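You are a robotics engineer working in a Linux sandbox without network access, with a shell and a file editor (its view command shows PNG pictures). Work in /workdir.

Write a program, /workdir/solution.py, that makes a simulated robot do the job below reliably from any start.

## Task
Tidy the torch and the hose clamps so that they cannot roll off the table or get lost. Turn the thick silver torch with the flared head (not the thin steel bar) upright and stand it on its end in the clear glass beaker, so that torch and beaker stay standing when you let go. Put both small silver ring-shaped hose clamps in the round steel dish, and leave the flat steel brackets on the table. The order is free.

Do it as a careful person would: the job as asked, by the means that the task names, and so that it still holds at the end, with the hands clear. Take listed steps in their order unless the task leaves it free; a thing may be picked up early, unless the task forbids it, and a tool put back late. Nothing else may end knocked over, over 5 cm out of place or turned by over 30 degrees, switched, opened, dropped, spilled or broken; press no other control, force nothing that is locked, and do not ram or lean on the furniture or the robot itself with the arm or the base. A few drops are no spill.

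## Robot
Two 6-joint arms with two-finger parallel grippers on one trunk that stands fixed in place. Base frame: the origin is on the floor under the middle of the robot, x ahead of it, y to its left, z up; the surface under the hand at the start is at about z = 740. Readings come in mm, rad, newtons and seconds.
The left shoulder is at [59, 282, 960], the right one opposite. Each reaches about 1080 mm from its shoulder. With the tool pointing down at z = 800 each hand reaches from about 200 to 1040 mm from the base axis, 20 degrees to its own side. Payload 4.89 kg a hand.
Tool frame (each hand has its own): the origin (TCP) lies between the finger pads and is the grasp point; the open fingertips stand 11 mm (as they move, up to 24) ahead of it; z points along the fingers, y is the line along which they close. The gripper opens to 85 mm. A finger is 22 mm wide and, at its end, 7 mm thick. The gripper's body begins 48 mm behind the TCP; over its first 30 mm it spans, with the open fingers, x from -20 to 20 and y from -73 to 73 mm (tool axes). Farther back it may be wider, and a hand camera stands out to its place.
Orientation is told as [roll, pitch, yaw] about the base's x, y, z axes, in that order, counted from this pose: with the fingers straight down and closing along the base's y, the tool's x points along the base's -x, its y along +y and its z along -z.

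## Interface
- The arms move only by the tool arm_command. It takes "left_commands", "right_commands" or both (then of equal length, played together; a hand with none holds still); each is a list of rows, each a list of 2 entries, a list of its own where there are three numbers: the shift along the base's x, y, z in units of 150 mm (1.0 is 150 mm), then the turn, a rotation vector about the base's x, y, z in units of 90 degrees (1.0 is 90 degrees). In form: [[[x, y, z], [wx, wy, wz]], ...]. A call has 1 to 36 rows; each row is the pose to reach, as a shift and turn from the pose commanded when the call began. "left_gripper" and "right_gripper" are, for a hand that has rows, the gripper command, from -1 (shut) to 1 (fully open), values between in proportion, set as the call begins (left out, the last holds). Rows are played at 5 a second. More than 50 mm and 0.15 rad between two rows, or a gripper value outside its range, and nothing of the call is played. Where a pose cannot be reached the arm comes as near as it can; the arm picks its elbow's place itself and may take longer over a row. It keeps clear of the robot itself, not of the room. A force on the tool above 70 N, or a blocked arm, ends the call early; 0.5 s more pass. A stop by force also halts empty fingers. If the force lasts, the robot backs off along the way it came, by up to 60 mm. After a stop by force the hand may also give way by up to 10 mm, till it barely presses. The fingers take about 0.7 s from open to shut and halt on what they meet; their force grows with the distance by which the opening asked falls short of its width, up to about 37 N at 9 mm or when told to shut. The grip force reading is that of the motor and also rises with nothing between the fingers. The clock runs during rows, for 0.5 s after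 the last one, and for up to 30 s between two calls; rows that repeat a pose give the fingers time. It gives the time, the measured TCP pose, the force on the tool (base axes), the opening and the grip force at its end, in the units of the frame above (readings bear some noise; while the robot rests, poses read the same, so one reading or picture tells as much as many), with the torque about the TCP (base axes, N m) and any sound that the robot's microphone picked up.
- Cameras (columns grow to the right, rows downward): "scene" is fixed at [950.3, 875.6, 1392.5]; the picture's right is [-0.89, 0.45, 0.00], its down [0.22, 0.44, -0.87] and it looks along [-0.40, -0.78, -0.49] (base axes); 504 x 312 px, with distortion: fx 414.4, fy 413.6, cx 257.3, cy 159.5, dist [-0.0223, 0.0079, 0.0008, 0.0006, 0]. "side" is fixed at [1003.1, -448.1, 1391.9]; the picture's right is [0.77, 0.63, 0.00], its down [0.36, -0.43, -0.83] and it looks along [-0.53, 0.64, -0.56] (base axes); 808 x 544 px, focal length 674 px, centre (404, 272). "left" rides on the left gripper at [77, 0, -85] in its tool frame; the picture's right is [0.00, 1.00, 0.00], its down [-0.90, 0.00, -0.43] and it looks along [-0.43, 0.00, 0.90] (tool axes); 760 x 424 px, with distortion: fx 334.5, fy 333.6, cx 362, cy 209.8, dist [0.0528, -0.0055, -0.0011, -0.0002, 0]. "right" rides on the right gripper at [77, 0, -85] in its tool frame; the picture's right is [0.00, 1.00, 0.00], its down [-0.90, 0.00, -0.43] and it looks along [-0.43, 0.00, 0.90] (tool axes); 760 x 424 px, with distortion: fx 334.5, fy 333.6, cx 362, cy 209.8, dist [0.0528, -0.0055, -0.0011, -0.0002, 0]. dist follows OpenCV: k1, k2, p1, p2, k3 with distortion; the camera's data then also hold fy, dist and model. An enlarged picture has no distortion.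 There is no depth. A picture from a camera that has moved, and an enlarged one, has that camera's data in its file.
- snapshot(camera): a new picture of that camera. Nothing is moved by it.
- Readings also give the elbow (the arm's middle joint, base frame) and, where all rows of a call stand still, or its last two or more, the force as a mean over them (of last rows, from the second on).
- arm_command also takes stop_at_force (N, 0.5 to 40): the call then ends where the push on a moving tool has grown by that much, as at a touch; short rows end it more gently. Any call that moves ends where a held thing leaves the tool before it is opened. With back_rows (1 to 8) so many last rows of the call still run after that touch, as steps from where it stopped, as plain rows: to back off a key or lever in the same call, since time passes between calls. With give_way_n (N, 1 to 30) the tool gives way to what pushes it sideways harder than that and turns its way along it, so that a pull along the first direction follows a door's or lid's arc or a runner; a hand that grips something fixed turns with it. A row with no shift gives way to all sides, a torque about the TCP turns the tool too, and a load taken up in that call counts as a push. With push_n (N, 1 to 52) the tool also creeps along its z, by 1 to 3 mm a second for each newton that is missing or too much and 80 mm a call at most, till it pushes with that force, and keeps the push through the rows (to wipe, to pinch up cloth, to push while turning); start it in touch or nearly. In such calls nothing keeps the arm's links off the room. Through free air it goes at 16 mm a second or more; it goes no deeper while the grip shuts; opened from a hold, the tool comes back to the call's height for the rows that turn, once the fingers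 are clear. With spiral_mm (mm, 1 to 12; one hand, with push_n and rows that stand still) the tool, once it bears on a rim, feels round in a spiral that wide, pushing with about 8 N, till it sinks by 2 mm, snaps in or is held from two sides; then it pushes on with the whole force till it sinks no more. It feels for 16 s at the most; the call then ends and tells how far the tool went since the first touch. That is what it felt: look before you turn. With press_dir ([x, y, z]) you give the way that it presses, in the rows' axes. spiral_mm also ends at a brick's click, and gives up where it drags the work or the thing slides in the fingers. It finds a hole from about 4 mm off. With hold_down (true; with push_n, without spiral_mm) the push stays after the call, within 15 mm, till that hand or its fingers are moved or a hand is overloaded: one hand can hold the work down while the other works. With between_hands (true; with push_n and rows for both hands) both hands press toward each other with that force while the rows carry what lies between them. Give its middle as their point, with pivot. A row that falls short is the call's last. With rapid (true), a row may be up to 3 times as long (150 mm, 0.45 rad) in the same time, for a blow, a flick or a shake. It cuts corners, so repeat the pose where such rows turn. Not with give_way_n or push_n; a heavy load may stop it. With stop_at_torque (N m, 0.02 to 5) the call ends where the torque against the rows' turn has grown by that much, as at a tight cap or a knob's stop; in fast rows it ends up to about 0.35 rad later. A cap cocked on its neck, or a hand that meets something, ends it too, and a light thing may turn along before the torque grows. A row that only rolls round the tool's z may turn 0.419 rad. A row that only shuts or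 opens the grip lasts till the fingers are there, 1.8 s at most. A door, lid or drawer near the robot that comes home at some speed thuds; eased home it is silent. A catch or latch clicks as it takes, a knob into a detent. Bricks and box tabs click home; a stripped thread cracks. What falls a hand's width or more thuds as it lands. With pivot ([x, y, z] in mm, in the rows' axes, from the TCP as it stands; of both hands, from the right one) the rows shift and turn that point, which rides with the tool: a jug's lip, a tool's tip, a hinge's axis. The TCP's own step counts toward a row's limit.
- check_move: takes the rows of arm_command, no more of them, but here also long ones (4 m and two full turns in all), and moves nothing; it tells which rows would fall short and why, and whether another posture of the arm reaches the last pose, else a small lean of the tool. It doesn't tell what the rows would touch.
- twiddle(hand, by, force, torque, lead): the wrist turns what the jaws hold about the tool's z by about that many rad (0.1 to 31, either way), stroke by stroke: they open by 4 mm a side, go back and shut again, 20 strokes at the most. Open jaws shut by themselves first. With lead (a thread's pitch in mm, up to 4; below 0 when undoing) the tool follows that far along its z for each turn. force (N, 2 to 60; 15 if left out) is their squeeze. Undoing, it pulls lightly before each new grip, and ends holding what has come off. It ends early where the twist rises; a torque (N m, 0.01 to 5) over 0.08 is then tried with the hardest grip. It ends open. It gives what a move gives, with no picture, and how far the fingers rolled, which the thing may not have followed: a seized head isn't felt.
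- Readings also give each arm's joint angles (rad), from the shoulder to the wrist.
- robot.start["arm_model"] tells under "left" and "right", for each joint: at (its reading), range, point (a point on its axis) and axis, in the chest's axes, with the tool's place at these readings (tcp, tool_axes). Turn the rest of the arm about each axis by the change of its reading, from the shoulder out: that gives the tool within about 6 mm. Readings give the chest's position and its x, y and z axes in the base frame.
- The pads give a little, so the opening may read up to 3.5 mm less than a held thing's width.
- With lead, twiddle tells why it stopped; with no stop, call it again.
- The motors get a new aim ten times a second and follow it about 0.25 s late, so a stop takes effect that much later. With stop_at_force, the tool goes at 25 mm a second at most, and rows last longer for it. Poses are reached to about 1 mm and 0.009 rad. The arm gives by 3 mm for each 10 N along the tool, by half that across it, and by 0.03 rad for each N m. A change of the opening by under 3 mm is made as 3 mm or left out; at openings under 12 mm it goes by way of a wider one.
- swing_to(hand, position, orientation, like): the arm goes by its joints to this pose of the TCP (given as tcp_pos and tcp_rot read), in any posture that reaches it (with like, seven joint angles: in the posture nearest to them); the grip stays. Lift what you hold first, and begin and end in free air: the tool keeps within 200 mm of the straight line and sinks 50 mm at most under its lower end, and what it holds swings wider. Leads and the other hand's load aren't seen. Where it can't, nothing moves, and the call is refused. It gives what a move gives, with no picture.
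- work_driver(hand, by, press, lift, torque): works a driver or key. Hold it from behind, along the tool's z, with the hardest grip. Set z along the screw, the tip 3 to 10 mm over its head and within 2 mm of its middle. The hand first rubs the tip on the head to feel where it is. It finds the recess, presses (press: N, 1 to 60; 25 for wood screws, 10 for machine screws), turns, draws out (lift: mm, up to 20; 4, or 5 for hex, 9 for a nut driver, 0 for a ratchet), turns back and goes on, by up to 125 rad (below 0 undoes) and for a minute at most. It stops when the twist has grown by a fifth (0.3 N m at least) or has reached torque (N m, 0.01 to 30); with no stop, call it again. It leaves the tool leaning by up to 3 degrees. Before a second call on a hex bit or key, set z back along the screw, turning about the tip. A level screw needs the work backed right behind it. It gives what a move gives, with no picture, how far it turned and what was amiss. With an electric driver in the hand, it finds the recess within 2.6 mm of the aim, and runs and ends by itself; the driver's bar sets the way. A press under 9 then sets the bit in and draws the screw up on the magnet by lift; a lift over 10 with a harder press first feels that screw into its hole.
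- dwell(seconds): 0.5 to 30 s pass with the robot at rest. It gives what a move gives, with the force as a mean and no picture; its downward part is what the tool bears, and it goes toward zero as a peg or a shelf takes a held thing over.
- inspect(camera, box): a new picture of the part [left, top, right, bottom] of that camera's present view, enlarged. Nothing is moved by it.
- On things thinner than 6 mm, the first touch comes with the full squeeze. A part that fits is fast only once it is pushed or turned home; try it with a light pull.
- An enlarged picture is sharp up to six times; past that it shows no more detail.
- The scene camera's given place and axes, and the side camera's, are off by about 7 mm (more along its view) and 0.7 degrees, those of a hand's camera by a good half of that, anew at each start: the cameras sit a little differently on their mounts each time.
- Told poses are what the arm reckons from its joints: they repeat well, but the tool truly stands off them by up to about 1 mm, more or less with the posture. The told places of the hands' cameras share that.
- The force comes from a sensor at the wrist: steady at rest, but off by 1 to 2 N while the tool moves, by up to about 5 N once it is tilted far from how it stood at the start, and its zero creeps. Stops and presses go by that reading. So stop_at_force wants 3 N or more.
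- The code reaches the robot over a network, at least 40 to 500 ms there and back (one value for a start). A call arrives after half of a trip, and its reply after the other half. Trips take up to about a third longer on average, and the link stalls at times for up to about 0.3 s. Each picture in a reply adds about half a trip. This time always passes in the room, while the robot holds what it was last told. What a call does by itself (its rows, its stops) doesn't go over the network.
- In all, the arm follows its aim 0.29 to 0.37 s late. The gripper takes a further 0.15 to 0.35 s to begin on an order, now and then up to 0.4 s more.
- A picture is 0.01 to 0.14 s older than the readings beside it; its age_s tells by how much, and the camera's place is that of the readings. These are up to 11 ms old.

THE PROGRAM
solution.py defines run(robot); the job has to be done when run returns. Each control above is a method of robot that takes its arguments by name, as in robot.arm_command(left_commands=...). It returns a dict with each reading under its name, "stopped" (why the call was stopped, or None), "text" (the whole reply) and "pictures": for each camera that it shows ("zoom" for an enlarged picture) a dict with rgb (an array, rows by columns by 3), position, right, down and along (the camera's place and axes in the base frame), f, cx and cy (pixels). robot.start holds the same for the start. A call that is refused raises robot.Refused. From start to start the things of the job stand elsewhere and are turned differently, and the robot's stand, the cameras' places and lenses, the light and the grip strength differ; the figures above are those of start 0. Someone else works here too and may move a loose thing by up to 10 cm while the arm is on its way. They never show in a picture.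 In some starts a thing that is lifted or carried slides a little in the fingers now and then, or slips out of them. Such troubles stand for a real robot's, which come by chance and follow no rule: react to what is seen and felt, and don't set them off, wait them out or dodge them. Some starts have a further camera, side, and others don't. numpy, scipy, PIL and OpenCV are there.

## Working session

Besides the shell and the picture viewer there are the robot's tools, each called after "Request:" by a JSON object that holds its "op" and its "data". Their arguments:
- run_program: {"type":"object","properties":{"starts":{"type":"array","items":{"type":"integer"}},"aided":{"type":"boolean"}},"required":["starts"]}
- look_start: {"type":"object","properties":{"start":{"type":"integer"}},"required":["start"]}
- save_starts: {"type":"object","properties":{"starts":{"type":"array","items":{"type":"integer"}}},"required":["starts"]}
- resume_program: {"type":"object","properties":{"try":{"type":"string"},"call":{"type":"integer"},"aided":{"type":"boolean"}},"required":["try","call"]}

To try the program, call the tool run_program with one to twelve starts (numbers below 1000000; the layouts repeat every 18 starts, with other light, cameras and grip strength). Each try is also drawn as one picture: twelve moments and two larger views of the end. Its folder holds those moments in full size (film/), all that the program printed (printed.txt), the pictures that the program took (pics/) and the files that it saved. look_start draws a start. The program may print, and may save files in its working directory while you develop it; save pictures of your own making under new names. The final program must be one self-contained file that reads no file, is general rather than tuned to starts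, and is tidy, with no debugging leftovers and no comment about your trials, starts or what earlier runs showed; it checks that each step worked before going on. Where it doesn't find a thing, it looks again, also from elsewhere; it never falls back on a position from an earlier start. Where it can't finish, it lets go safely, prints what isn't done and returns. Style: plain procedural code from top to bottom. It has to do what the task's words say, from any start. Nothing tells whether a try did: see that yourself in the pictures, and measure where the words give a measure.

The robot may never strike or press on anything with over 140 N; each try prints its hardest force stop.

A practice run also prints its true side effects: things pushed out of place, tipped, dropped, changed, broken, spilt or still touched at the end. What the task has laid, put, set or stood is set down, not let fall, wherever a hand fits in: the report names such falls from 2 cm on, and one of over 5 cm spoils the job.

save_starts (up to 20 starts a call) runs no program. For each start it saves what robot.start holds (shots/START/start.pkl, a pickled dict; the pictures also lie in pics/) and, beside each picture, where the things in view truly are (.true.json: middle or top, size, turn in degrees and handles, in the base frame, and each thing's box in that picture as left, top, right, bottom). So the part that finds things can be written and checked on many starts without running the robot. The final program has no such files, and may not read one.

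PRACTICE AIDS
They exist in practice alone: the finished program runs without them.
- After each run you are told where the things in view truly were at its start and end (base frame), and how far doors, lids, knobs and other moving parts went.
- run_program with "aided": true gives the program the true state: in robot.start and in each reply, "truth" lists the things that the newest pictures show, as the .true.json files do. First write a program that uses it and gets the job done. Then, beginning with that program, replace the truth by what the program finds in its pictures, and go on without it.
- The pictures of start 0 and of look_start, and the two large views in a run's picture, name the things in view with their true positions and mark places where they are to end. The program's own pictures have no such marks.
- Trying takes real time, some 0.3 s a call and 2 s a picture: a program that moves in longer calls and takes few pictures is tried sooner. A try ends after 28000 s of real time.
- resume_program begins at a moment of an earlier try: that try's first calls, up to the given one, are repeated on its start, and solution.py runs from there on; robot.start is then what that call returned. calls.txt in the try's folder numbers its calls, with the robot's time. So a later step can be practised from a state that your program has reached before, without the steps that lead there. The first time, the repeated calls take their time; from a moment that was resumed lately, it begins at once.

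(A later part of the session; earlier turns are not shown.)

Request:
{"op": "run_program", "data": {"starts": [117,118,119,120,121,122,123,124,125]}}

```text
start 117: the program ran to its end; ended at 276 s after 130 calls; force stops 0; side effects: none; picture: runs/007_start117/film.png
truly, at the start (base frame, mm): torch middle [492.0, 52.0, 762.0], turned 133.0 degrees; measuring beaker middle [498.0, -109.0, 787.0], turned -161.0 degrees; hose clamp middle [869.0, 204.0, 750.0], turned -90.0 degrees; parts dish middle [480.0, 476.0, 761.0], turned 116.0 degrees; hose clamp middle [899.0, 139.0, 750.0], turned -90.0 degrees; display lead middle [723.0, 289.0, 752.0]; plus key middle [716.0, 196.0, 785.0], slid to -0.0 (shut 0.0, open 2.0); power key middle [703.0, 194.0, 771.0], slid to -0.0 (shut 0.0, open 2.0); minus key middle [690.0, 193.0, 757.0], slid to -0.0 (shut 0.0, open 2.0); throttle grip middle [804.0, 281.0, 760.0], turned to -0.0 degrees (shut 0.0, open 65.0); extension bar middle [500.0, 218.0, 749.0], turned 0.0 degrees
truly, at the end (base frame, mm): torch middle [494.0, -110.0, 826.0], turned -23.0 degrees; measuring beaker middle [498.0, -109.0, 787.0], turned -161.0 degrees; hose clamp middle [464.0, 448.0, 760.0], turned -95.0 degrees; parts dish middle [480.0, 476.0, 761.0], turned 116.0 degrees; hose clamp middle [486.0, 501.0, 760.0], turned -95.0 degrees; left clamp band middle [485.0, 450.0, 760.0], turned to 0.0 degrees (shut 0.0, open 15.0); right clamp band middle [506.0, 502.0, 760.0], turned to 0.0 degrees (shut 0.0, open 15.0); extension bar middle [500.0, 218.0, 749.0], turned 0.0 degrees
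truly, parts that move: plus key slides from 0 (shut) to 2 (open) mm: -0 at the start, -0 to -0 on the way, -0 at the end; power key slides from 0 (shut) to 2 (open) mm: -0 at the start, -0 to -0 on the way, -0 at the end; minus key slides from 0 (shut) to 2 (open) mm: -0 at the start, -0 to -0 on the way, -0 at the end; throttle grip turns from 0 (shut) to 65 (open) degrees: -0 at the start, -0 to -0 on the way, -0 at the end; zip slider slides from 0 (shut) to 197 (open) mm: 0 at the start, 0 to 0 on the way, 0 at the end; left clamp screw turns from 0 (shut) to 360 (open) degrees: 0 at the start, 0 to 0.4 on the way, 0.4 at the end; left clamp band turns from 0 (shut) to 15 (open) degrees: -0 at the start, -0 to -0 on the way, 0 at the end; cut-off lever turns from 0 (shut) to 26 (open) degrees: -0 at the start, -0 to -0 on the way, -0 at the end
Done: both hose clamps lie in the dish and the torch stands in the beaker.

start 118: the program ran to its end; ended at 271 s after 122 calls; force stops 0; side effects: none; picture: runs/007_start118/film.png
truly, at the start (base frame, mm): torch middle [638.0, 48.0, 762.0], turned 106.0 degrees; measuring beaker middle [475.0, -132.0, 787.0], turned 88.0 degrees; hose clamp middle [869.0, 254.0, 750.0], turned -90.0 degrees; parts dish middle [512.0, 407.0, 761.0], turned -36.0 degrees; hose clamp middle [899.0, 189.0, 750.0], turned -90.0 degrees; plus key middle [716.0, 246.0, 785.0], slid to -0.0 (shut 0.0, open 2.0); display lead middle [723.0, 339.0, 752.0]; power key middle [703.0, 244.0, 771.0], slid to -0.0 (shut 0.0, open 2.0); minus key middle [690.0, 243.0, 757.0], slid to -0.0 (shut 0.0, open 2.0); handlebar display middle [733.0, 219.0, 767.0], turned -90.0 degrees; throttle grip middle [804.0, 331.0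, 760.0], turned to -0.0 degrees (shut 0.0, open 65.0); extension bar middle [500.0, 140.0, 749.0], turned 0.0 degrees; twist throttle middle [880.0, 335.0, 761.0], turned -78.0 degrees; zip slider middle [758.0, 113.0, 765.0], slid to 0.0 (shut 0.0, open 197.0); left clamp screw middle [863.0, 236.0, 750.0], turned to 0.0 degrees (shut 0.0, open 360.0); torque arm middle [878.0, 265.0, 742.0], turned -90.0 degrees
truly, at the end (base frame, mm): torch middle [473.0, -127.0, 826.0], turned -82.0 degrees; measuring beaker middle [475.0, -132.0, 787.0], turned 88.0 degrees; hose clamp middle [492.0, 382.0, 760.0], turned -110.0 degrees; parts dish middle [512.0, 407.0, 761.0], turned -36.0 degrees; hose clamp middle [519.0, 430.0, 760.0], turned -95.0 degrees; right clamp screw middle [511.0, 412.0, 760.0], turned to 0.4 degrees (shut 0.0, open 360.0); left clamp screw middle [479.0, 367.0, 760.0], turned to 0.4 degrees (shut 0.0, open 360.0); right clamp band middle [540.0, 431.0, 760.0], turned to 0.0 degrees (shut 0.0, open 15.0); left clamp band middle [511.0, 378.0, 760.0], turned to 0.0 degrees (shut 0.0, open 15.0)
truly, parts that move: plus key slides from 0 (shut) to 2 (open) mm: -0 at the start, -0 to -0 on the way, -0 at the end; power key slides from 0 (shut) to 2 (open) mm: -0 at the start, -0 to -0 on the way, -0 at the end; minus key slides from 0 (shut) to 2 (open) mm: -0 at the start, -0 to -0 on the way, -0 at the end; throttle grip turns from 0 (shut) to 65 (open) degrees: -0 at the start, -0 to -0 on the way, -0 at the end; zip slider slides from 0 (shut) to 197 (open) mm: 0 at the start, 0 to 0 on the way, 0 at the end; left clamp screw turns from 0 (shut) to 360 (open) degrees: 0 at the start, 0 to 0.4 on the way, 0.4 at the end; left clamp band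 turns from 0 (shut) to 15 (open) degrees: -0 at the start, -0 to -0 on the way, 0 at the end; right clamp screw turns from 0 (shut) to 360 (open) degrees: -0 at the start, -0 to 0.4 on the way, 0.4 at the end
Done: both hose clamps lie in the dish and the torch stands in the beaker.

start 119: the program ran to its end; ended at 243 s after 120 calls; force stops 0; side effects: none; picture: runs/007_start119/film.png
truly, at the start (base frame, mm): torch middle [593.0, -33.0, 762.0], turned 141.0 degrees; measuring beaker middle [396.0, -208.0, 787.0], turned 154.0 degrees; hose clamp middle [869.0, 304.0, 750.0], turned -90.0 degrees; parts dish middle [528.0, 560.0, 761.0], turned 109.0 degrees; hose clamp middle [899.0, 239.0, 750.0], turned -90.0 degrees; plus key middle [716.0, 296.0, 785.0], slid to -0.0 (shut 0.0, open 2.0); power key middle [703.0, 294.0, 771.0], slid to -0.0 (shut 0.0, open 2.0); display lead middle [723.0, 389.0, 752.0]; minus key middle [690.0, 293.0, 757.0], slid to -0.0 (shut 0.0, open 2.0); handlebar display middle [733.0, 269.0, 767.0], turned -90.0 degrees; extension bar middle [500.0, 221.0, 749.0], turned 0.0 degrees; throttle grip middle [804.0, 381.0, 760.0], turned to -0.0 degrees (shut 0.0, open 65.0)
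truly, at the end (base frame, mm): torch middle [393.0, -205.0, 826.0], turned -81.0 degrees; measuring beaker middle [396.0, -208.0, 787.0], turned 154.0 degrees; hose clamp middle [507.0, 536.0, 760.0], turned -115.0 degrees; parts dish middle [528.0, 560.0, 761.0], turned 109.0 degrees; hose clamp middle [535.0, 584.0, 760.0], turned -92.0 degrees; left clamp screw middle [493.0, 522.0, 760.0], turned to 0.2 degrees (shut 0.0, open 360.0); left clamp band middle [527.0, 530.0, 760.0], turned to 0.0 degrees (shut 0.0, open 15.0); right clamp screw middle [528.0, 565.0, 760.0], turned to 0.3 degrees (shut 0.0, open 360.0); right clamp band middle [556.0, 586.0, 760.0], turned to 0.0 degrees (shut 0.0, open 15.0); extension bar middle [500.0, 221.0, 749.0], turned 0.0 degrees
truly, parts that move: plus key slides from 0 (shut) to 2 (open) mm: -0 at the start, -0 to -0 on the way, -0 at the end; power key slides from 0 (shut) to 2 (open) mm: -0 at the start, -0 to -0 on the way, -0 at the end; minus key slides from 0 (shut) to 2 (open) mm: -0 at the start, -0 to -0 on the way, -0 at the end; throttle grip turns from 0 (shut) to 65 (open) degrees: -0 at the start, -0 to -0 on the way, -0 at the end; zip slider slides from 0 (shut) to 197 (open) mm: 0 at the start, 0 to 0 on the way, 0 at the end; left clamp screw turns from 0 (shut) to 360 (open) degrees: 0 at the start, 0 to 0.2 on the way, 0.2 at the end; case lid turns from 0 (shut) to 170 (open) degrees: -0 at the start, -0 to -0 on the way, -0 at the end; left clamp band turns from 0 (shut) to 15 (open) degrees: -0 at the start, -0 to -0 on the way, 0 at the end
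Done: both hose clamps lie in the dish and the torch stands in the beaker.

start 120: the program ran to its end; ended at 291 s after 132 calls; force stops 0; side effects: none; picture: runs/007_start120/film.png
truly, at the start (base frame, mm): torch middle [648.0, -240.0, 762.0], turned -156.0 degrees; measuring beaker middle [614.0, -485.0, 787.0], turned 40.0 degrees; hose clamp middle [919.0, 204.0, 750.0], turned -90.0 degrees; parts dish middle [518.0, 90.0, 761.0], turned -52.0 degrees; hose clamp middle [949.0, 139.0, 750.0], turned -90.0 degrees; plus key middle [766.0, 196.0, 785.0], slid to -0.0 (shut 0.0, open 2.0); power key middle [753.0, 194.0, 771.0], slid to -0.0 (shut 0.0, open 2.0); minus key middle [740.0, 192.0, 757.0], slid to -0.0 (shut 0.0, open 2.0); handlebar display middle [783.0, 169.0, 767.0], turned -90.0 degrees; display lead middle [773.0, 289.0, 752.0]; extension bar middle [550.0, -79.0, 749.0], turned 0.0 degrees; zip slider middle [808.0, 63.0, 765.0], slid to 0.0 (shut 0.0, open 197.0); throttle grip middle [855.0, 281.0, 760.0], turned to -0.0 degrees (shut 0.0, open 65.0); left clamp screw middle [913.0, 185.0, 750.0], turned to 0.0 degrees (shut 0.0, open 360.0); twist throttle middle [930.0, 285.0, 761.0], turned -78.0 degrees; torque arm middle [928.0, 215.0, 742.0], turned -90.0 degrees
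truly, at the end (base frame, mm): torch middle [616.0, -487.0, 826.0], turned 98.0 degrees; measuring beaker middle [614.0, -485.0, 787.0], turned 40.0 degrees; hose clamp middle [519.0, 115.0, 760.0], turned -87.0 degrees; parts dish middle [518.0, 90.0, 761.0], turned -52.0 degrees; hose clamp middle [506.0, 68.0, 760.0], turned -114.0 degrees
truly, parts that move: plus key slides from 0 (shut) to 2 (open) mm: -0 at the start, -0 to -0 on the way, -0 at the end; power key slides from 0 (shut) to 2 (open) mm: -0 at the start, -0 to -0 on the way, -0 at the end; minus key slides from 0 (shut) to 2 (open) mm: -0 at the start, -0 to -0 on the way, -0 at the end; zip slider slides from 0 (shut) to 197 (open) mm: 0 at the start, 0 to 0 on the way, 0 at the end; throttle grip turns from 0 (shut) to 65 (open) degrees: -0 at the start, -0 to -0 on the way, -0 at the end; left clamp screw turns from 0 (shut) to 360 (open) degrees: 0 at the start, 0 to 0.4 on the way, 0.4 at the end; left clamp band turns from 0 (shut) to 15 (open) degrees: -0 at the start, -0 to -0 on the way, 0 at the end; cut-off lever turns from 0 (shut) to 26 (open) degrees: -0 at the start, -0 to -0 on the way, -0 at the end
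Done: both hose clamps lie in the dish and the torch stands in the beaker.

start 121: the program ran to its end; ended at 307 s after 151 calls; force stops 0; side effects: none; picture: runs/007_start121/film.png
truly, at the start (base frame, mm): torch middle [623.0, -160.0, 762.0], turned 114.0 degrees; measuring beaker middle [449.0, -227.0, 787.0], turned -145.0 degrees; hose clamp middle [869.0, 304.0, 750.0], turned -90.0 degrees; parts dish middle [499.0, 412.0, 761.0], turned 13.0 degrees; hose clamp middle [899.0, 239.0, 750.0], turned -90.0 degrees; extension bar middle [440.0, 140.0, 749.0], turned 0.0 degrees; plus key middle [716.0, 296.0, 785.0], slid to -0.0 (shut 0.0, open 2.0); power key middle [703.0, 294.0, 771.0], slid to -0.0 (shut 0.0, open 2.0); display lead middle [723.0, 389.0, 752.0]; minus key middle [690.0, 292.0, 757.0], slid to -0.0 (shut 0.0, open 2.0); zip slider middle [758.0, 163.0, 765.0], slid to 0.0 (shut 0.0, open 197.0); handlebar display middle [733.0, 269.0, 767.0], turned -90.0 degrees
truly, at the end (base frame, mm): torch middle [445.0, -233.0, 826.0], turned 61.0 degrees; measuring beaker middle [449.0, -227.0, 787.0], turned -145.0 degrees; hose clamp middle [491.0, 381.0, 760.0], turned -85.0 degrees; parts dish middle [499.0, 412.0, 761.0], turned 13.0 degrees; hose clamp middle [506.0, 437.0, 760.0], turned -91.0 degrees; right clamp screw middle [499.0, 419.0, 760.0], turned to 0.4 degrees (shut 0.0, open 360.0); right clamp band middle [526.0, 440.0, 760.0], turned to 0.0 degrees (shut 0.0, open 15.0); left clamp band middle [511.0, 386.0, 760.0], turned to 0.0 degrees (shut 0.0, open 15.0); left clamp screw middle [486.0, 362.0, 760.0], turned to 0.3 degrees (shut 0.0, open 360.0)
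truly, parts that move: plus key slides from 0 (shut) to 2 (open) mm: -0 at the start, -0 to -0 on the way, -0 at the end; power key slides from 0 (shut) to 2 (open) mm: -0 at the start, -0 to -0 on the way, -0 at the end; minus key slides from 0 (shut) to 2 (open) mm: -0 at the start, -0 to -0 on the way, -0 at the end; zip slider slides from 0 (shut) to 197 (open) mm: 0 at the start, 0 to 0 on the way, 0 at the end; throttle grip turns from 0 (shut) to 65 (open) degrees: -0 at the start, -0 to -0 on the way, -0 at the end; left clamp screw turns from 0 (shut) to 360 (open) degrees: 0 at the start, 0 to 0.3 on the way, 0.3 at the end; case lid turns from 0 (shut) to 170 (open) degrees: -0 at the start, -0 to -0 on the way, -0 at the end; left clamp band turns from 0 (shut) to 15 (open) degrees: -0 at the start, -0 to -0 on the way, 0 at the end
Done: both hose clamps lie in the dish and the torch stands in the beaker.

start 122: the program ran to its end; ended at 242 s after 122 calls; force stops 0; side effects: none; picture: runs/007_start122/film.png
truly, at the start (base frame, mm): torch middle [414.0, -16.0, 762.0], turned -38.0 degrees; measuring beaker middle [552.0, -348.0, 787.0], turned -8.0 degrees; hose clamp middle [819.0, 254.0, 750.0], turned -90.0 degrees; parts dish middle [511.0, 409.0, 761.0], turned -98.0 degrees; hose clamp middle [849.0, 189.0, 750.0], turned -90.0 degrees; plus key middle [666.0, 246.0, 785.0], slid to -0.0 (shut 0.0, open 2.0); power key middle [653.0, 244.0, 771.0], slid to -0.0 (shut 0.0, open 2.0); display lead middle [673.0, 339.0, 752.0]; minus key middle [640.0, 243.0, 757.0], slid to -0.0 (shut 0.0, open 2.0); handlebar display middle [683.0, 219.0, 767.0], turned -90.0 degrees; throttle grip middle [754.0, 331.0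, 760.0], turned to -0.0 degrees (shut 0.0, open 65.0); extension bar middle [450.0, 147.0, 749.0], turned 0.0 degrees; twist throttle middle [830.0, 335.0, 761.0], turned -78.0 degrees
truly, at the end (base frame, mm): torch middle [555.0, -350.0, 826.0], turned 114.0 degrees; measuring beaker middle [552.0, -348.0, 787.0], turned -8.0 degrees; hose clamp middle [490.0, 387.0, 760.0], turned -117.0 degrees; parts dish middle [511.0, 409.0, 761.0], turned -98.0 degrees; hose clamp middle [517.0, 432.0, 760.0], turned -92.0 degrees; right clamp screw middle [510.0, 414.0, 760.0], turned to 0.3 degrees (shut 0.0, open 360.0); left clamp screw middle [476.0, 373.0, 760.0], turned to 0.3 degrees (shut 0.0, open 360.0); right clamp band middle [537.0, 435.0, 760.0], turned to 0.0 degrees (shut 0.0, open 15.0); left clamp band middle [509.0, 380.0, 760.0], turned to 0.0 degrees (shut 0.0, open 15.0); display lead middle [673.0, 339.0, 752.0]; plus key middle [666.0, 246.0, 785.0], slid to -0.0 (shut 0.0, open 2.0); power key middle [653.0, 244.0, 771.0], slid to -0.0 (shut 0.0, open 2.0)
truly, parts that move: plus key slides from 0 (shut) to 2 (open) mm: -0 at the start, -0 to -0 on the way, -0 at the end; power key slides from 0 (shut) to 2 (open) mm: -0 at the start, -0 to -0 on the way, -0 at the end; minus key slides from 0 (shut) to 2 (open) mm: -0 at the start, -0 to -0 on the way, -0 at the end; throttle grip turns from 0 (shut) to 65 (open) degrees: -0 at the start, -0 to -0 on the way, -0 at the end; zip slider slides from 0 (shut) to 197 (open) mm: 0 at the start, 0 to 0 on the way, 0 at the end; left clamp screw turns from 0 (shut) to 360 (open) degrees: 0 at the start, 0 to 0.3 on the way, 0.3 at the end; left clamp band turns from 0 (shut) to 15 (open) degrees: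 -0 at the start, -0 to -0 on the way, 0 at the end; right clamp screw turns from 0 (shut) to 360 (open) degrees: -0 at the start, -0 to 0.3 on the way, 0.3 at the end
Done: both hose clamps lie in the dish and the torch stands in the beaker.

start 123: the program ran to its end; ended at 272 s after 119 calls; force stops 0; side effects: none; picture: runs/007_start123/film.png
truly, at the start (base frame, mm): torch middle [484.0, -193.0, 762.0], turned -75.0 degrees; measuring beaker middle [410.0, -368.0, 787.0], turned -16.0 degrees; hose clamp middle [819.0, 254.0, 750.0], turned -90.0 degrees; parts dish middle [395.0, 137.0, 761.0], turned 133.0 degrees; hose clamp middle [849.0, 189.0, 750.0], turned -90.0 degrees; plus key middle [666.0, 246.0, 785.0], slid to -0.0 (shut 0.0, open 2.0); power key middle [653.0, 244.0, 771.0], slid to -0.0 (shut 0.0, open 2.0); minus key middle [640.0, 242.0, 757.0], slid to -0.0 (shut 0.0, open 2.0); handlebar display middle [683.0, 219.0, 767.0], turned -90.0 degrees; display lead middle [673.0, 339.0, 752.0]; throttle grip middle [755.0, 331.0, 760.0], turned to -0.0 degrees (shut 0.0, open 65.0); zip slider middle [708.0, 113.0, 765.0], slid to 0.0 (shut 0.0, open 197.0); left clamp screw middle [813.0, 235.0, 750.0], turned to 0.0 degrees (shut 0.0, open 360.0); twist throttle middle [830.0, 335.0, 761.0], turned -78.0 degrees; cut-off brake middle [718.0, -408.0, 756.0], turned -90.0 degrees; torque arm middle [828.0, 265.0, 742.0], turned -90.0 degrees
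truly, at the end (base frame, mm): torch middle [412.0, -371.0, 826.0], turned 99.0 degrees; measuring beaker middle [410.0, -368.0, 787.0], turned -16.0 degrees; hose clamp middle [387.0, 108.0, 760.0], turned -85.0 degrees; parts dish middle [395.0, 137.0, 761.0], turned 133.0 degrees; hose clamp middle [395.0, 164.0, 760.0], turned -92.0 degrees; display lead middle [673.0, 339.0, 752.0]; plus key middle [666.0, 246.0, 785.0], slid to -0.0 (shut 0.0, open 2.0); right clamp band middle [415.0, 166.0, 760.0], turned to 0.0 degrees (shut 0.0, open 15.0); power key middle [653.0, 244.0, 771.0], slid to -0.0 (shut 0.0, open 2.0)
truly, parts that move: plus key slides from 0 (shut) to 2 (open) mm: -0 at the start, -0 to -0 on the way, -0 at the end; power key slides from 0 (shut) to 2 (open) mm: -0 at the start, -0 to -0 on the way, -0 at the end; minus key slides from 0 (shut) to 2 (open) mm: -0 at the start, -0 to -0 on the way, -0 at the end; throttle grip turns from 0 (shut) to 65 (open) degrees: -0 at the start, -0 to -0 on the way, -0 at the end; zip slider slides from 0 (shut) to 197 (open) mm: 0 at the start, 0 to 0 on the way, 0 at the end; left clamp screw turns from 0 (shut) to 360 (open) degrees: 0 at the start, 0 to 0.3 on the way, 0.3 at the end; left clamp band turns from 0 (shut) to 15 (open) degrees: -0 at the start, -0 to -0 on the way, 0 at the end; right clamp screw turns from 0 (shut) to 360 (open) degrees: -0 at the start, -0 to 0.3 on the way, 0.3 at the end
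Done: both hose clamps lie in the dish and the torch stands in the beaker.

start 124: the program ran to its end; ended at 245 s after 128 calls; force stops 0; side effects: none; picture: runs/007_start124/film.png
truly, at the start (base frame, mm): torch middle [411.0, 62.0, 762.0], turned 104.0 degrees; measuring beaker middle [470.0, -231.0, 787.0], turned 117.0 degrees; hose clamp middle [819.0, 254.0, 750.0], turned -90.0 degrees; parts dish middle [365.0, 427.0, 761.0], turned 11.0 degrees; hose clamp middle [849.0, 189.0, 750.0], turned -90.0 degrees; display lead middle [673.0, 339.0, 752.0]; plus key middle [666.0, 246.0, 785.0], slid to -0.0 (shut 0.0, open 2.0); power key middle [653.0, 244.0, 771.0], slid to -0.0 (shut 0.0, open 2.0); minus key middle [640.0, 242.0, 757.0], slid to -0.0 (shut 0.0, open 2.0); throttle grip middle [755.0, 331.0, 760.0], turned to -0.0 degrees (shut 0.0, open 65.0); handlebar display middle [683.0, 219.0, 767.0], turned -90.0 degrees; display plug middle [675.0, 696.0, 744.0], turned 180.0 degrees; zip slider middle [708.0, 113.0, 765.0], slid to 0.0 (shut 0.0, open 197.0); throttle lead middle [814.0, 552.0, 744.0]; extension bar middle [450.0, 201.0, 749.0], turned 0.0 degrees; case lid middle [818.0, 38.0, 780.0], turned to -0.0 degrees (shut 0.0, open 170.0)
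truly, at the end (base frame, mm): torch middle [468.0, -225.0, 826.0], turned -81.0 degrees; measuring beaker middle [470.0, -231.0, 787.0], turned 117.0 degrees; hose clamp middle [359.0, 453.0, 760.0], turned -85.0 degrees; parts dish middle [365.0, 427.0, 761.0], turned 11.0 degrees; hose clamp middle [366.0, 401.0, 760.0], turned -88.0 degrees; left clamp band middle [379.0, 458.0, 760.0], turned to 0.0 degrees (shut 0.0, open 15.0); right clamp band middle [386.0, 404.0, 760.0], turned to 0.0 degrees (shut 0.0, open 15.0); right clamp screw middle [360.0, 382.0, 760.0], turned to 0.3 degrees (shut 0.0, open 360.0); extension bar middle [450.0, 201.0, 749.0], turned 0.0 degrees; display lead middle [673.0, 339.0, 752.0]; plus key middle [666.0, 246.0, 785.0], slid to -0.0 (shut 0.0, open 2.0); power key middle [653.0, 244.0, 771.0], slid to -0.0 (shut 0.0, open 2.0)
truly, parts that move: plus key slides from 0 (shut) to 2 (open) mm: -0 at the start, -0 to -0 on the way, -0 at the end; power key slides from 0 (shut) to 2 (open) mm: -0 at the start, -0 to -0 on the way, -0 at the end; minus key slides from 0 (shut) to 2 (open) mm: -0 at the start, -0 to -0 on the way, -0 at the end; throttle grip turns from 0 (shut) to 65 (open) degrees: -0 at the start, -0 to -0 on the way, -0 at the end; zip slider slides from 0 (shut) to 197 (open) mm: 0 at the start, 0 to 0 on the way, 0 at the end; case lid turns from 0 (shut) to 170 (open) degrees: -0 at the start, -0 to -0 on the way, -0 at the end; left clamp screw turns from 0 (shut) to 360 (open) degrees: 0 at the start, 0 to 0.3 on the way, 0.3 at the end; left clamp band turns from 0 (shut) to 15 (open) degrees: -0 at the start, -0 to -0 on the way, 0 at the end
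Done: both hose clamps lie in the dish and the torch stands in the beaker.

start 125: the program ran to its end; ended at 384 s after 169 calls; force stops 0; side effects: none; picture: runs/007_start125/film.png
truly, at the start (base frame, mm): torch middle [461.0, -105.0, 762.0], turned 81.0 degrees; measuring beaker middle [625.0, -276.0, 787.0], turned -132.0 degrees; hose clamp middle [869.0, 254.0, 750.0], turned -90.0 degrees; parts dish middle [422.0, 395.0, 761.0], turned 162.0 degrees; hose clamp middle [899.0, 189.0, 750.0], turned -90.0 degrees; plus key middle [716.0, 246.0, 785.0], slid to -0.0 (shut 0.0, open 2.0); display lead middle [723.0, 339.0, 752.0]; power key middle [703.0, 244.0, 771.0], slid to -0.0 (shut 0.0, open 2.0); minus key middle [690.0, 243.0, 757.0], slid to -0.0 (shut 0.0, open 2.0); handlebar display middle [733.0, 219.0, 767.0], turned -90.0 degrees; extension bar middle [500.0, 60.0, 749.0], turned 0.0 degrees; throttle grip middle [804.0, 331.0, 760.0], turned to -0.0 degrees (shut 0.0, open 65.0)
truly, at the end (base frame, mm): torch middle [624.0, -273.0, 826.0], turned -99.0 degrees; measuring beaker middle [625.0, -276.0, 787.0], turned -132.0 degrees; hose clamp middle [400.0, 371.0, 760.0], turned -110.0 degrees; parts dish middle [422.0, 395.0, 761.0], turned 162.0 degrees; hose clamp middle [428.0, 417.0, 760.0], turned -91.0 degrees; right clamp band middle [448.0, 419.0, 760.0], turned to 0.0 degrees (shut 0.0, open 15.0); left clamp band middle [420.0, 367.0, 760.0], turned to 0.0 degrees (shut 0.0, open 15.0); left clamp screw middle [388.0, 356.0, 760.0], turned to 0.3 degrees (shut 0.0, open 360.0)
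truly, parts that move: plus key slides from 0 (shut) to 2 (open) mm: -0 at the start, -0 to -0 on the way, -0 at the end; power key slides from 0 (shut) to 2 (open) mm: -0 at the start, -0 to -0 on the way, -0 at the end; minus key slides from 0 (shut) to 2 (open) mm: -0 at the start, -0 to -0 on the way, -0 at the end; throttle grip turns from 0 (shut) to 65 (open) degrees: -0 at the start, -0 to -0 on the way, -0 at the end; zip slider slides from 0 (shut) to 197 (open) mm: 0 at the start, 0 to 0 on the way, 0 at the end; left clamp screw turns from 0 (shut) to 360 (open) degrees: 0 at the start, 0 to 0.3 on the way, 0.3 at the end; left clamp band turns from 0 (shut) to 15 (open) degrees: -0 at the start, -0 to -0 on the way, 0 at the end; right clamp screw turns from 0 (shut) to 360 (open) degrees: -0 at the start, -0 to 0.3 on the way, 0.3 at the end
Done: both hose clamps lie in the dish and the torch stands in the beaker.
```

```bash
cd /workdir && python ev.py '007_*'; for d in runs/007*; do echo -n "$d beaker: "; grep -E '^\S+ beaker ' $d/dbg.txt | awk '{printf "%s ", $5}'; echo -n " dish: "; grep -E '^\S+ dish ' $d/dbg.txt | awk '{printf "%s ", $5}'; echo; done
```

```text
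007_start117 276.1 END 2 True grips 2 2 glances 13 | 
     hold -48/11/126:0.42 -49/11/124:0.44 -49/12/124:0.44 stands ['0.52'] touch [1, 0, 2]
007_start118 270.7 END 2 True grips 2 1 glances 11 | 
     hold -48/12/126:0.5 -48/14/127:0.46 -49/14/127:0.48 stands ['0.55'] touch [0, 0, 0]
007_start119 242.5 END 2 True grips 2 1 glances 11 | 
     hold -49/11/125:0.45 -49/13/125:0.46 -50/14/125:0.45 stands ['0.53'] touch [0, -1, 0]
007_start120 290.5 END 2 True grips 2 2 glances 13 | STOP@210.1 z790.1
     hold -52/13/126:0.39 -53/13/126:0.42 -53/13/126:0.43 stands ['0.52'] touch [0, -1, 1]
007_start121 307.4 END 2 True grips 2 3 glances 15 | SLIP@235.0 [672.6, -276.2, 979.9]
     hold -48/9/125:0.49 -53/11/124:0.42 -51/10/123:0.46 -51/11/124:0.48 stands ['0.52'] touch [0, 1, 1]
007_start122 241.9 END 2 True grips 2 1 glances 11 | 
     hold -47/10/125:0.47 -47/13/127:0.45 -47/12/126:0.44 stands ['0.5'] touch [0, 1, 1]
007_start123 271.4 END 2 True grips 2 1 glances 11 | 
     hold -48/12/127:0.4 -49/12/126:0.47 -49/13/126:0.47 stands ['0.48'] touch [1, 1, 0]
007_start124 245.3 END 2 True grips 3 1 glances 12 | 
     hold -48/12/127:0.37 -48/11/127:0.4 -48/13/128:0.42 stands ['0.54'] touch [0, 0, 0]
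007_start125 384.0 END 2 True grips 2 4 glances 18 | SLIP@226.1 [452.9, -147.5, 820.2] SLIP@262.5 [452.0, -148.4, 830.4] SLIP@298.6 [449.6, -151.2, 840.9]
     hold -49/14/127:0.5 -49/12/127:0.49 -48/12/128:0.5 stands ['0.59'] touch [3, 1, 1]
runs/007_start117 beaker: 0.86 0.86 0.87 0.84 0.57 0.56  dish: 0.72 0.67 0.48 0.72 0.58 0.58 0.73 
runs/007_start118 beaker: 0.9 0.91 0.85 0.67 0.68  dish: 0.71 0.62 0.45 0.72 0.52 0.56 0.72 
runs/007_start119 beaker: 0.85 0.84 0.83 0.53 0.62  dish: 0.76 0.69 0.54 0.77 0.57 0.57 0.76 
runs/007_start120 beaker: 0.91 0.91 0.91 0.86 0.52 0.65  dish: 0.74 0.67 0.58 0.74 0.79 0.52 0.73 
runs/007_start121 beaker: 0.86 0.86 0.86 0.86 0.8 0.59 0.65  dish: 0.74 0.69 0.52 0.73 0.56 0.6 0.75 
runs/007_start122 beaker: 0.92 0.91 0.84 0.59 0.66  dish: 0.75 0.64 0.56 0.75 0.58 0.57 0.74 
runs/007_start123 beaker: 0.91 0.92 0.83 0.6 0.61  dish: 0.75 0.7 0.5 0.74 0.55 0.54 0.76 
runs/007_start124 beaker: 0.84 0.85 0.83 0.61 0.69  dish: 0.78 0.73 0.6 0.79 0.68 0.56 0.79 
runs/007_start125 beaker: 0.87 0.87 0.87 0.88 0.87 0.83 0.54 0.6  dish: 0.71 0.65 0.47 0.71 0.53 0.52 0.72 
```

View /workdir/runs/007_start125/film.png

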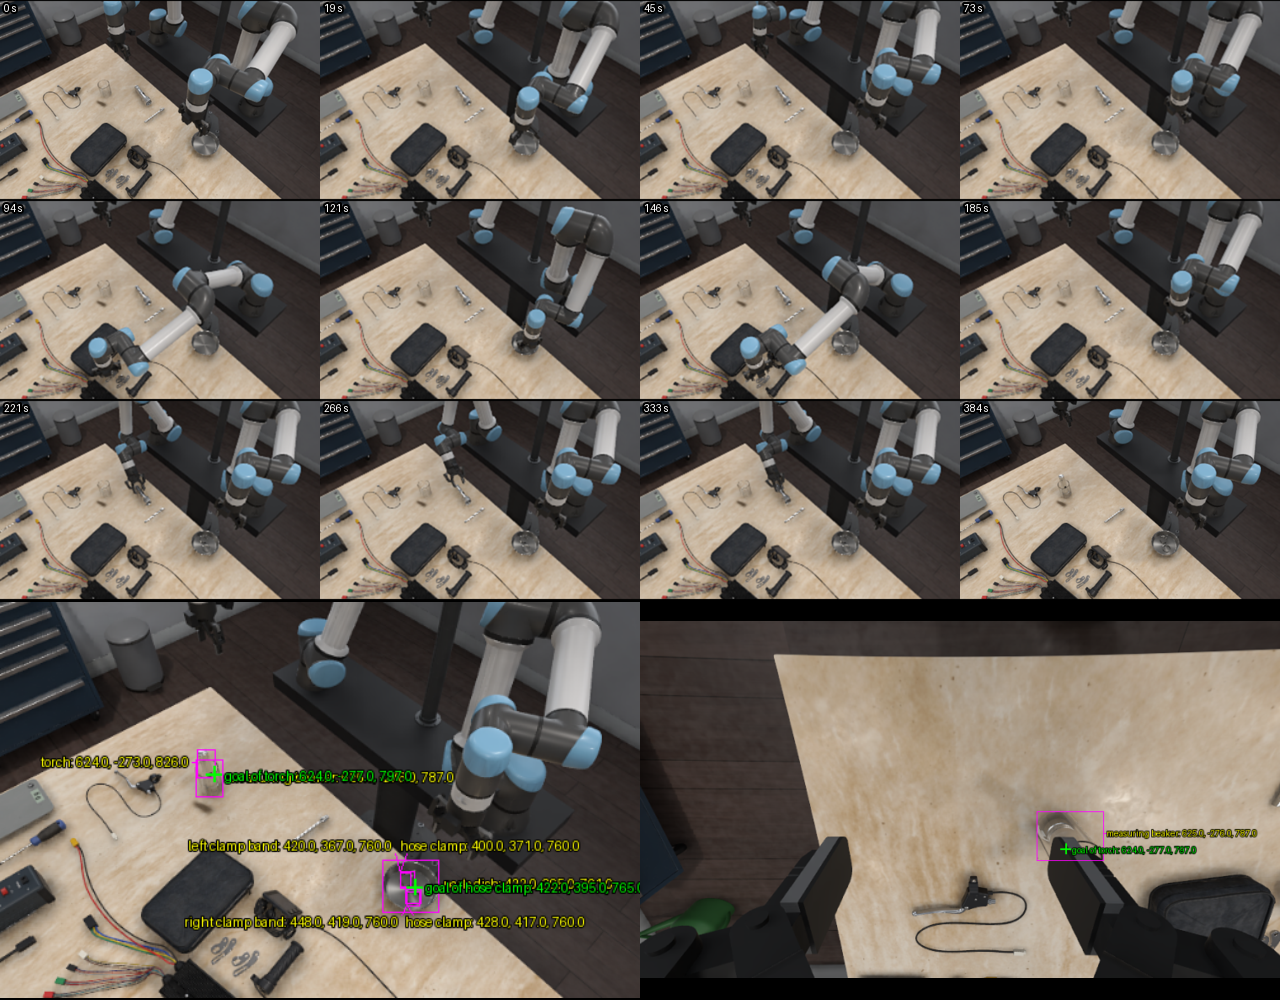

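```bash
cd /workdir && awk '$1+0>190 && $1+0<260' runs/007_start120/dbg.txt | cut -c1-200 | grep -vE ' go | check '; echo; awk '$1+0>165 && $1+0<280' runs/007_start121/dbg.txt | cut -c1-200 | grep -vE ' go | check |glance|pic'
```

```text
192.2   mv left [430.0, 470.0, 1090.0, 0.0, 0.0] [430.0, 469.6, 1090.7] F [-0.1, -0.1, -0.3] o 85.3  
194.5   mv right [582.46, -484.59, 1055.27, 0.0, 0.15] [582.6, -484.7, 1055.0] F [-1.4, 1.2, -0.9] o 85.3  
194.5   pic 37 right [616.0, -485.0, 835.0] 
194.5 glance beaker [[0.8700000047683716, [616.62, -483.8, 835.0, 0.0]], [0.36000001430511475, [788.22, -419.0, 835.0, 0.0]]]
194.5   pic 38 right [617.0, -484.0, 835.0, 0.0] 
194.5 beaker [616.34, -484.63] 0.91
198.7   mv right [608.07, -237.52, 980.27, 0.0, 0.15] [607.4, -237.4, 980.9] F [-0.8, 1.2, -0.3] o 85.3  
198.7   pic 39 right [642.0, -238.0, 760.0] 
198.7 glance torch [[0.91, [649.2, -239.02, 760.0, 0.39]], [0.57, [561.2, -83.02, 760.0, 0.0]]]
198.7   pic 40 right [649.0, -239.0, 760.0, 0.0] 
198.7 torch [[0.21, 664.11, -236.74, 0.5], [0.46, 650.43, -239.09, 3.57]]
198.7 torch grip right [688.61, -221.59, 766.49, 0.43, 0.79] True 45.38
204.8   mv right [688.61, -221.59, 846.49, 0.43, 0.79] [689.0, -221.7, 846.2] F [-0.8, 4.8, -1.6] o 52.4  
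204.8   pic 41 right [650.0, -239.0, 760.0, -3.0] 
204.8 torch [[0.53, 648.86, -239.99, -2.71], [0.2, 684.44, -224.83, 0.53]]
207.1   mv right [687.07, -222.55, 826.49, 0.43, 0.79] [687.5, -223.0, 826.4] F [-1.2, 5.1, -2.0] o 51.9  
210.1   mv right [687.07, -222.55, 766.49, 0.43, 0.79] [687.1, -222.1, 790.1] F [-0.8, 4.4, -1.9] o 52.4 stopped in row 11 (right hand): the force on the tool changed by as much as was asked; the 
212.5   mv right [687.1, -222.1, 790.4, 0.43, 0.79] [687.1, -222.1, 790.4] F [-1.1, 4.7, -1.9] o 52.4  
215.7   mv right [687.1, -222.1, 900.0, 0.43, 0.79] [687.4, -222.3, 900.5] F [-0.6, 3.7, -3.0] o 52.4  
219.8   mv right [582.41, -484.43, 1055.27, 0.0, 0.15] [582.1, -484.8, 1054.6] F [-0.9, 1.8, -0.6] o 85.3  
219.8   pic 42 right [616.0, -485.0, 835.0] 
219.8 glance beaker [[0.8700000047683716, [615.15, -482.75, 835.0, 0.0]], [0.36000001430511475, [787.95, -419.15, 835.0, 0.0]]]
219.8   pic 43 right [615.0, -483.0, 835.0, 0.0] 
219.8 beaker [616.34, -484.85] 0.91
224.0   mv right [614.94, -239.79, 980.27, -0.0, 0.15] [614.4, -239.2, 980.7] F [-0.5, 1.0, -0.4] o 85.3  
224.0   pic 44 right [649.0, -240.0, 760.0] 
224.0 glance torch [[0.91, [707.32, -263.33, 760.0, 0.52]], [0.53, [567.32, -83.33, 760.0, 0.0]]]
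224.0   pic 45 right [707.0, -263.0, 760.0, 1.0] 
224.0 torch [[0.23, 723.02, -252.91, 0.48], [0.48, 706.44, -261.55, 3.62]]
224.0 torch grip right [743.78, -242.32, 767.05, 0.48, 0.72] True 48.56
230.7   mv right [743.78, -242.32, 847.05, 0.48, 0.72] [743.8, -242.8, 847.0] F [-1.2, 3.9, -1.4] o 52.4  
230.7   pic 46 right [706.0, -262.0, 760.0, -3.0] 
230.7 torch [[0.54, 705.16, -262.79, -2.67], [0.23, 728.49, -250.59, 0.48]]
233.5   mv right [742.53, -243.61, 827.05, 0.47, 0.72] [743.0, -243.2, 826.7] F [-0.8, 4.1, -1.7] o 52.4  
237.5   mv right [742.53, -243.61, 767.05, 0.47, 0.72] [742.4, -243.5, 767.5] F [-0.6, 4.2, -1.2] o 52.4  
240.5   mv right [742.4, -243.5, 767.6, 0.47, 0.72] [742.4, -243.5, 767.6] F [-0.5, 3.9, -1.1] o 30.0  
243.7   mv right [742.4, -243.5, 880.0, 0.47, 0.72] [742.9, -243.3, 880.1] F [-0.9, 4.0, -4.1] o 30.0  
243.7   pic 47 right [682.0, -274.0, 873.0] 
243.7 hold [-52.22, 12.78, -1.0, 126.48] 0.39 [0.17, 0.38, 0.39, 0.39, 0.29, 0.28, 0.19, 0.12, 0.18]
250.3   mv right [616.15, -418.28, 1011.82, 0.97, 0.07] [615.8, -418.6, 1011.8] F [-0.7, 0.5, -2.4] o 30.0  
254.5   mv right [695.34, -582.63, 981.48, 1.57, -0.91] [695.6, -582.7, 980.7] F [0.8, -0.8, -3.6] o 30.0  
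254.5   pic 48 right [696.0, -570.0, 912.0] 
254.5 hold [-52.98, 13.43, -1.05, 125.82] 0.42 [0.21, 0.42, 0.42, 0.4, 0.31, 0.28, 0.22, 0.18, 0.22]
254.5   pic 49 right [616.0, -485.0, 835.0, 0.0] 
254.5 beaker [616.21, -483.15] 0.86

169.3   mv left [466.62, 410.26, 1002.54, 0.0, 0.15] [466.7, 409.9, 1002.6] F [0.5, -0.3, -0.1] o 85.3  
169.3 dish [496.93, 411.44] 0.75
172.2   mv left [488.87, 411.64, 925.92, 0.0, 0.15] [488.7, 412.1, 926.3] F [0.5, 0.0, 0.1] o 85.3  
172.2 clamp [496.85, 384.96, 766.0] 4.54 rim 0.87 housing 0.5699999928474426 light 0.87
172.2 clamp [511.9, 440.61, 766.0] 4.47 rim 0.86 housing 0.6200000047683716 light 0.73
172.2 IN DISH [[496.85, 384.96, 766.0, 4.54], [511.9, 440.61, 766.0, 4.47]]
176.8   mv left [430.0, 470.0, 1090.0, 0.0, 0.0] [429.8, 469.9, 1089.8] F [0.5, -0.2, 0.1] o 85.3  
179.7   mv right [414.92, -226.58, 1055.62, 0.0, 0.15] [414.7, -226.9, 1055.9] F [-0.1, -0.8, -0.7] o 85.3  
179.7 beaker [445.82, -225.84] 0.86
183.0   mv right [586.38, -135.7, 980.62, 0.0, 0.15] [586.3, -135.6, 980.4] F [-0.4, -0.6, -0.3] o 85.3  
183.0 torch [[0.34, 621.6, -159.44, 2.01], [0.23, 628.9, -181.08, 5.27]]
183.0 torch grip right [639.63, -197.37, 766.49, -1.13, 0.79] True 45.38
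189.2   mv right [639.63, -197.37, 846.49, -1.13, 0.79] [639.9, -197.1, 846.3] F [1.0, -2.5, 2.5] o 52.4  
189.2 torch [[0.51, 621.97, -158.33, 2.01], [0.24, 634.74, -186.02, 5.14]]
191.1   mv right [639.76, -196.37, 826.49, -1.13, 0.79] [639.5, -196.8, 827.1] F [0.8, -2.2, 1.9] o 52.4  
195.2   mv right [639.76, -196.37, 766.49, -1.13, 0.79] [639.7, -196.3, 766.1] F [0.9, -2.3, 1.6] o 52.4  
197.9   mv right [639.7, -196.4, 766.2, -1.14, 0.79] [639.7, -196.4, 766.2] F [0.9, -2.5, 1.5] o 44.0  
200.6   mv right [639.7, -196.4, 766.2, -1.14, 0.79] [639.7, -196.4, 766.2] F [0.6, -2.5, 1.8] o 52.9  
203.8   mv right [639.7, -196.4, 900.0, -1.14, 0.79] [639.7, -196.2, 900.0] F [1.1, -2.3, 1.1] o 52.9  
208.7   mv right [414.2, -226.41, 1055.62, 0.0, 0.15] [414.4, -226.6, 1055.1] F [-0.2, -0.6, -0.9] o 85.3  
208.7 beaker [445.78, -226.02] 0.86
212.1   mv right [590.35, -158.89, 980.62, 0.0, 0.15] [590.5, -158.6, 980.6] F [-0.7, -0.3, -0.5] o 85.3  
212.1 torch [[0.39, 661.91, -246.46, 2.0], [0.19, 667.69, -267.22, 5.16]]
212.1 torch grip right [679.37, -284.66, 766.49, -1.14, 0.79] True 18.08
218.2   mv right [679.37, -284.66, 846.49, -1.14, 0.79] [679.4, -284.9, 847.2] F [0.2, -3.0, 2.2] o 52.4  
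218.2 torch [[0.54, 661.11, -244.54, 2.0], [0.2, 676.1, -268.77, 5.3]]
220.7   mv right [678.52, -282.76, 826.49, -1.14, 0.79] [678.3, -282.8, 826.2] F [0.3, -2.1, 2.1] o 52.4  
224.6   mv right [678.52, -282.76, 766.49, -1.14, 0.79] [678.6, -282.6, 766.5] F [1.0, -2.3, 1.8] o 52.4  
227.5   mv right [678.7, -282.6, 766.6, -1.16, 0.79] [678.7, -282.6, 766.6] F [1.1, -2.3, 1.8] o 30.0  
230.6   mv right [678.7, -282.6, 880.0, -1.16, 0.79] [678.5, -282.8, 880.1] F [0.7, -2.6, -0.5] o 30.0  
230.6 hold [-48.24, 9.25, -0.33, 125.1] 0.49 [0.29, 0.48, 0.49, 0.47, 0.33, 0.32, 0.19, 0.17, 0.19]
235.0   mv right [633.68, -238.38, 980.1, -1.28, 0.31] [672.6, -276.2, 979.9] F [1.2, -2.6, 1.9] o 0.0 stopped in row 9 (right hand): the held thing left the tool; the commanded pose is now the ['hear
237.9   mv right [672.4, -275.9, 980.0, -1.17, 0.72] [672.4, -275.9, 980.0] F [1.1, -2.6, 1.9] o 52.9  
239.2   mv right [672.4, -275.9, 980.0, -1.17, 0.72] [672.4, -275.9, 980.0] F [0.9, -2.7, 1.7] o 52.9  
242.9   mv right [414.16, -226.58, 1055.62, 0.0, 0.15] [414.2, -226.8, 1055.5] F [-0.1, -1.1, -0.9] o 85.3  
242.9 beaker [445.58, -226.03] 0.86
246.4   mv right [640.98, -276.77, 980.62, -0.0, 0.15] [641.1, -277.4, 980.4] F [-0.4, -0.3, 0.0] o 85.3  
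246.4 torch [[0.4, 751.07, -242.41, 1.61], [0.21, 746.67, -270.04, 4.73]]
246.4 torch grip right [752.81, -284.37, 767.05, -1.53, 0.72] True 2.35
253.2   mv right [752.81, -284.37, 847.05, -1.53, 0.72] [753.0, -283.7, 846.9] F [0.4, -2.0, 2.1] o 52.4  
253.2 torch [[0.45, 752.42, -241.68, 1.62], [0.22, 754.01, -269.71, 4.77]]
255.1   mv right [754.31, -283.64, 827.05, -1.53, 0.72] [753.9, -284.3, 827.3] F [0.5, -2.0, 1.9] o 52.4  
259.2   mv right [754.31, -283.64, 767.05, -1.53, 0.72] [754.4, -283.5, 767.5] F [1.0, -1.3, 2.4] o 52.4  
262.1   mv right [754.4, -283.5, 767.6, -1.52, 0.71] [754.4, -283.5, 767.6] F [1.2, -1.6, 2.3] o 30.0  
265.2   mv right [754.4, -283.5, 880.0, -1.52, 0.71] [754.7, -282.9, 879.5] F [0.7, -2.2, -1.1] o 30.0  
265.2 hold [-53.36, 10.99, -0.33, 124.13] 0.42 [0.22, 0.42, 0.41, 0.37, 0.29, 0.29, 0.26, 0.13, 0.17]
270.9   mv right [673.95, -228.95, 979.13, -1.54, 0.13] [673.5, -229.4, 979.6] F [0.3, -1.1, -1.7] o 30.0  
274.4   mv right [525.9, -130.05, 979.13, -1.57, -0.93] [526.7, -129.6, 978.0] F [-1.0, 2.1, -2.4] o 30.0  
274.4 hold [-51.18, 9.92, -0.36, 123.27] 0.46 [0.28, 0.41, 0.46, 0.46, 0.39, 0.3, 0.24, 0.16, 0.14]
274.4 beaker [446.61, -227.25] 0.8
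279.6   mv right [447.02, -217.33, 978.27, -1.58, -0.89] [446.1, -217.3, 978.8] F [-0.7, 2.2, -3.1] o 30.0  
279.6 hold [-51.01, 10.65, -0.5, 124.43] 0.48 [0.28, 0.45, 0.48, 0.47, 0.32, 0.26, 0.19, 0.25, 0.18]
```

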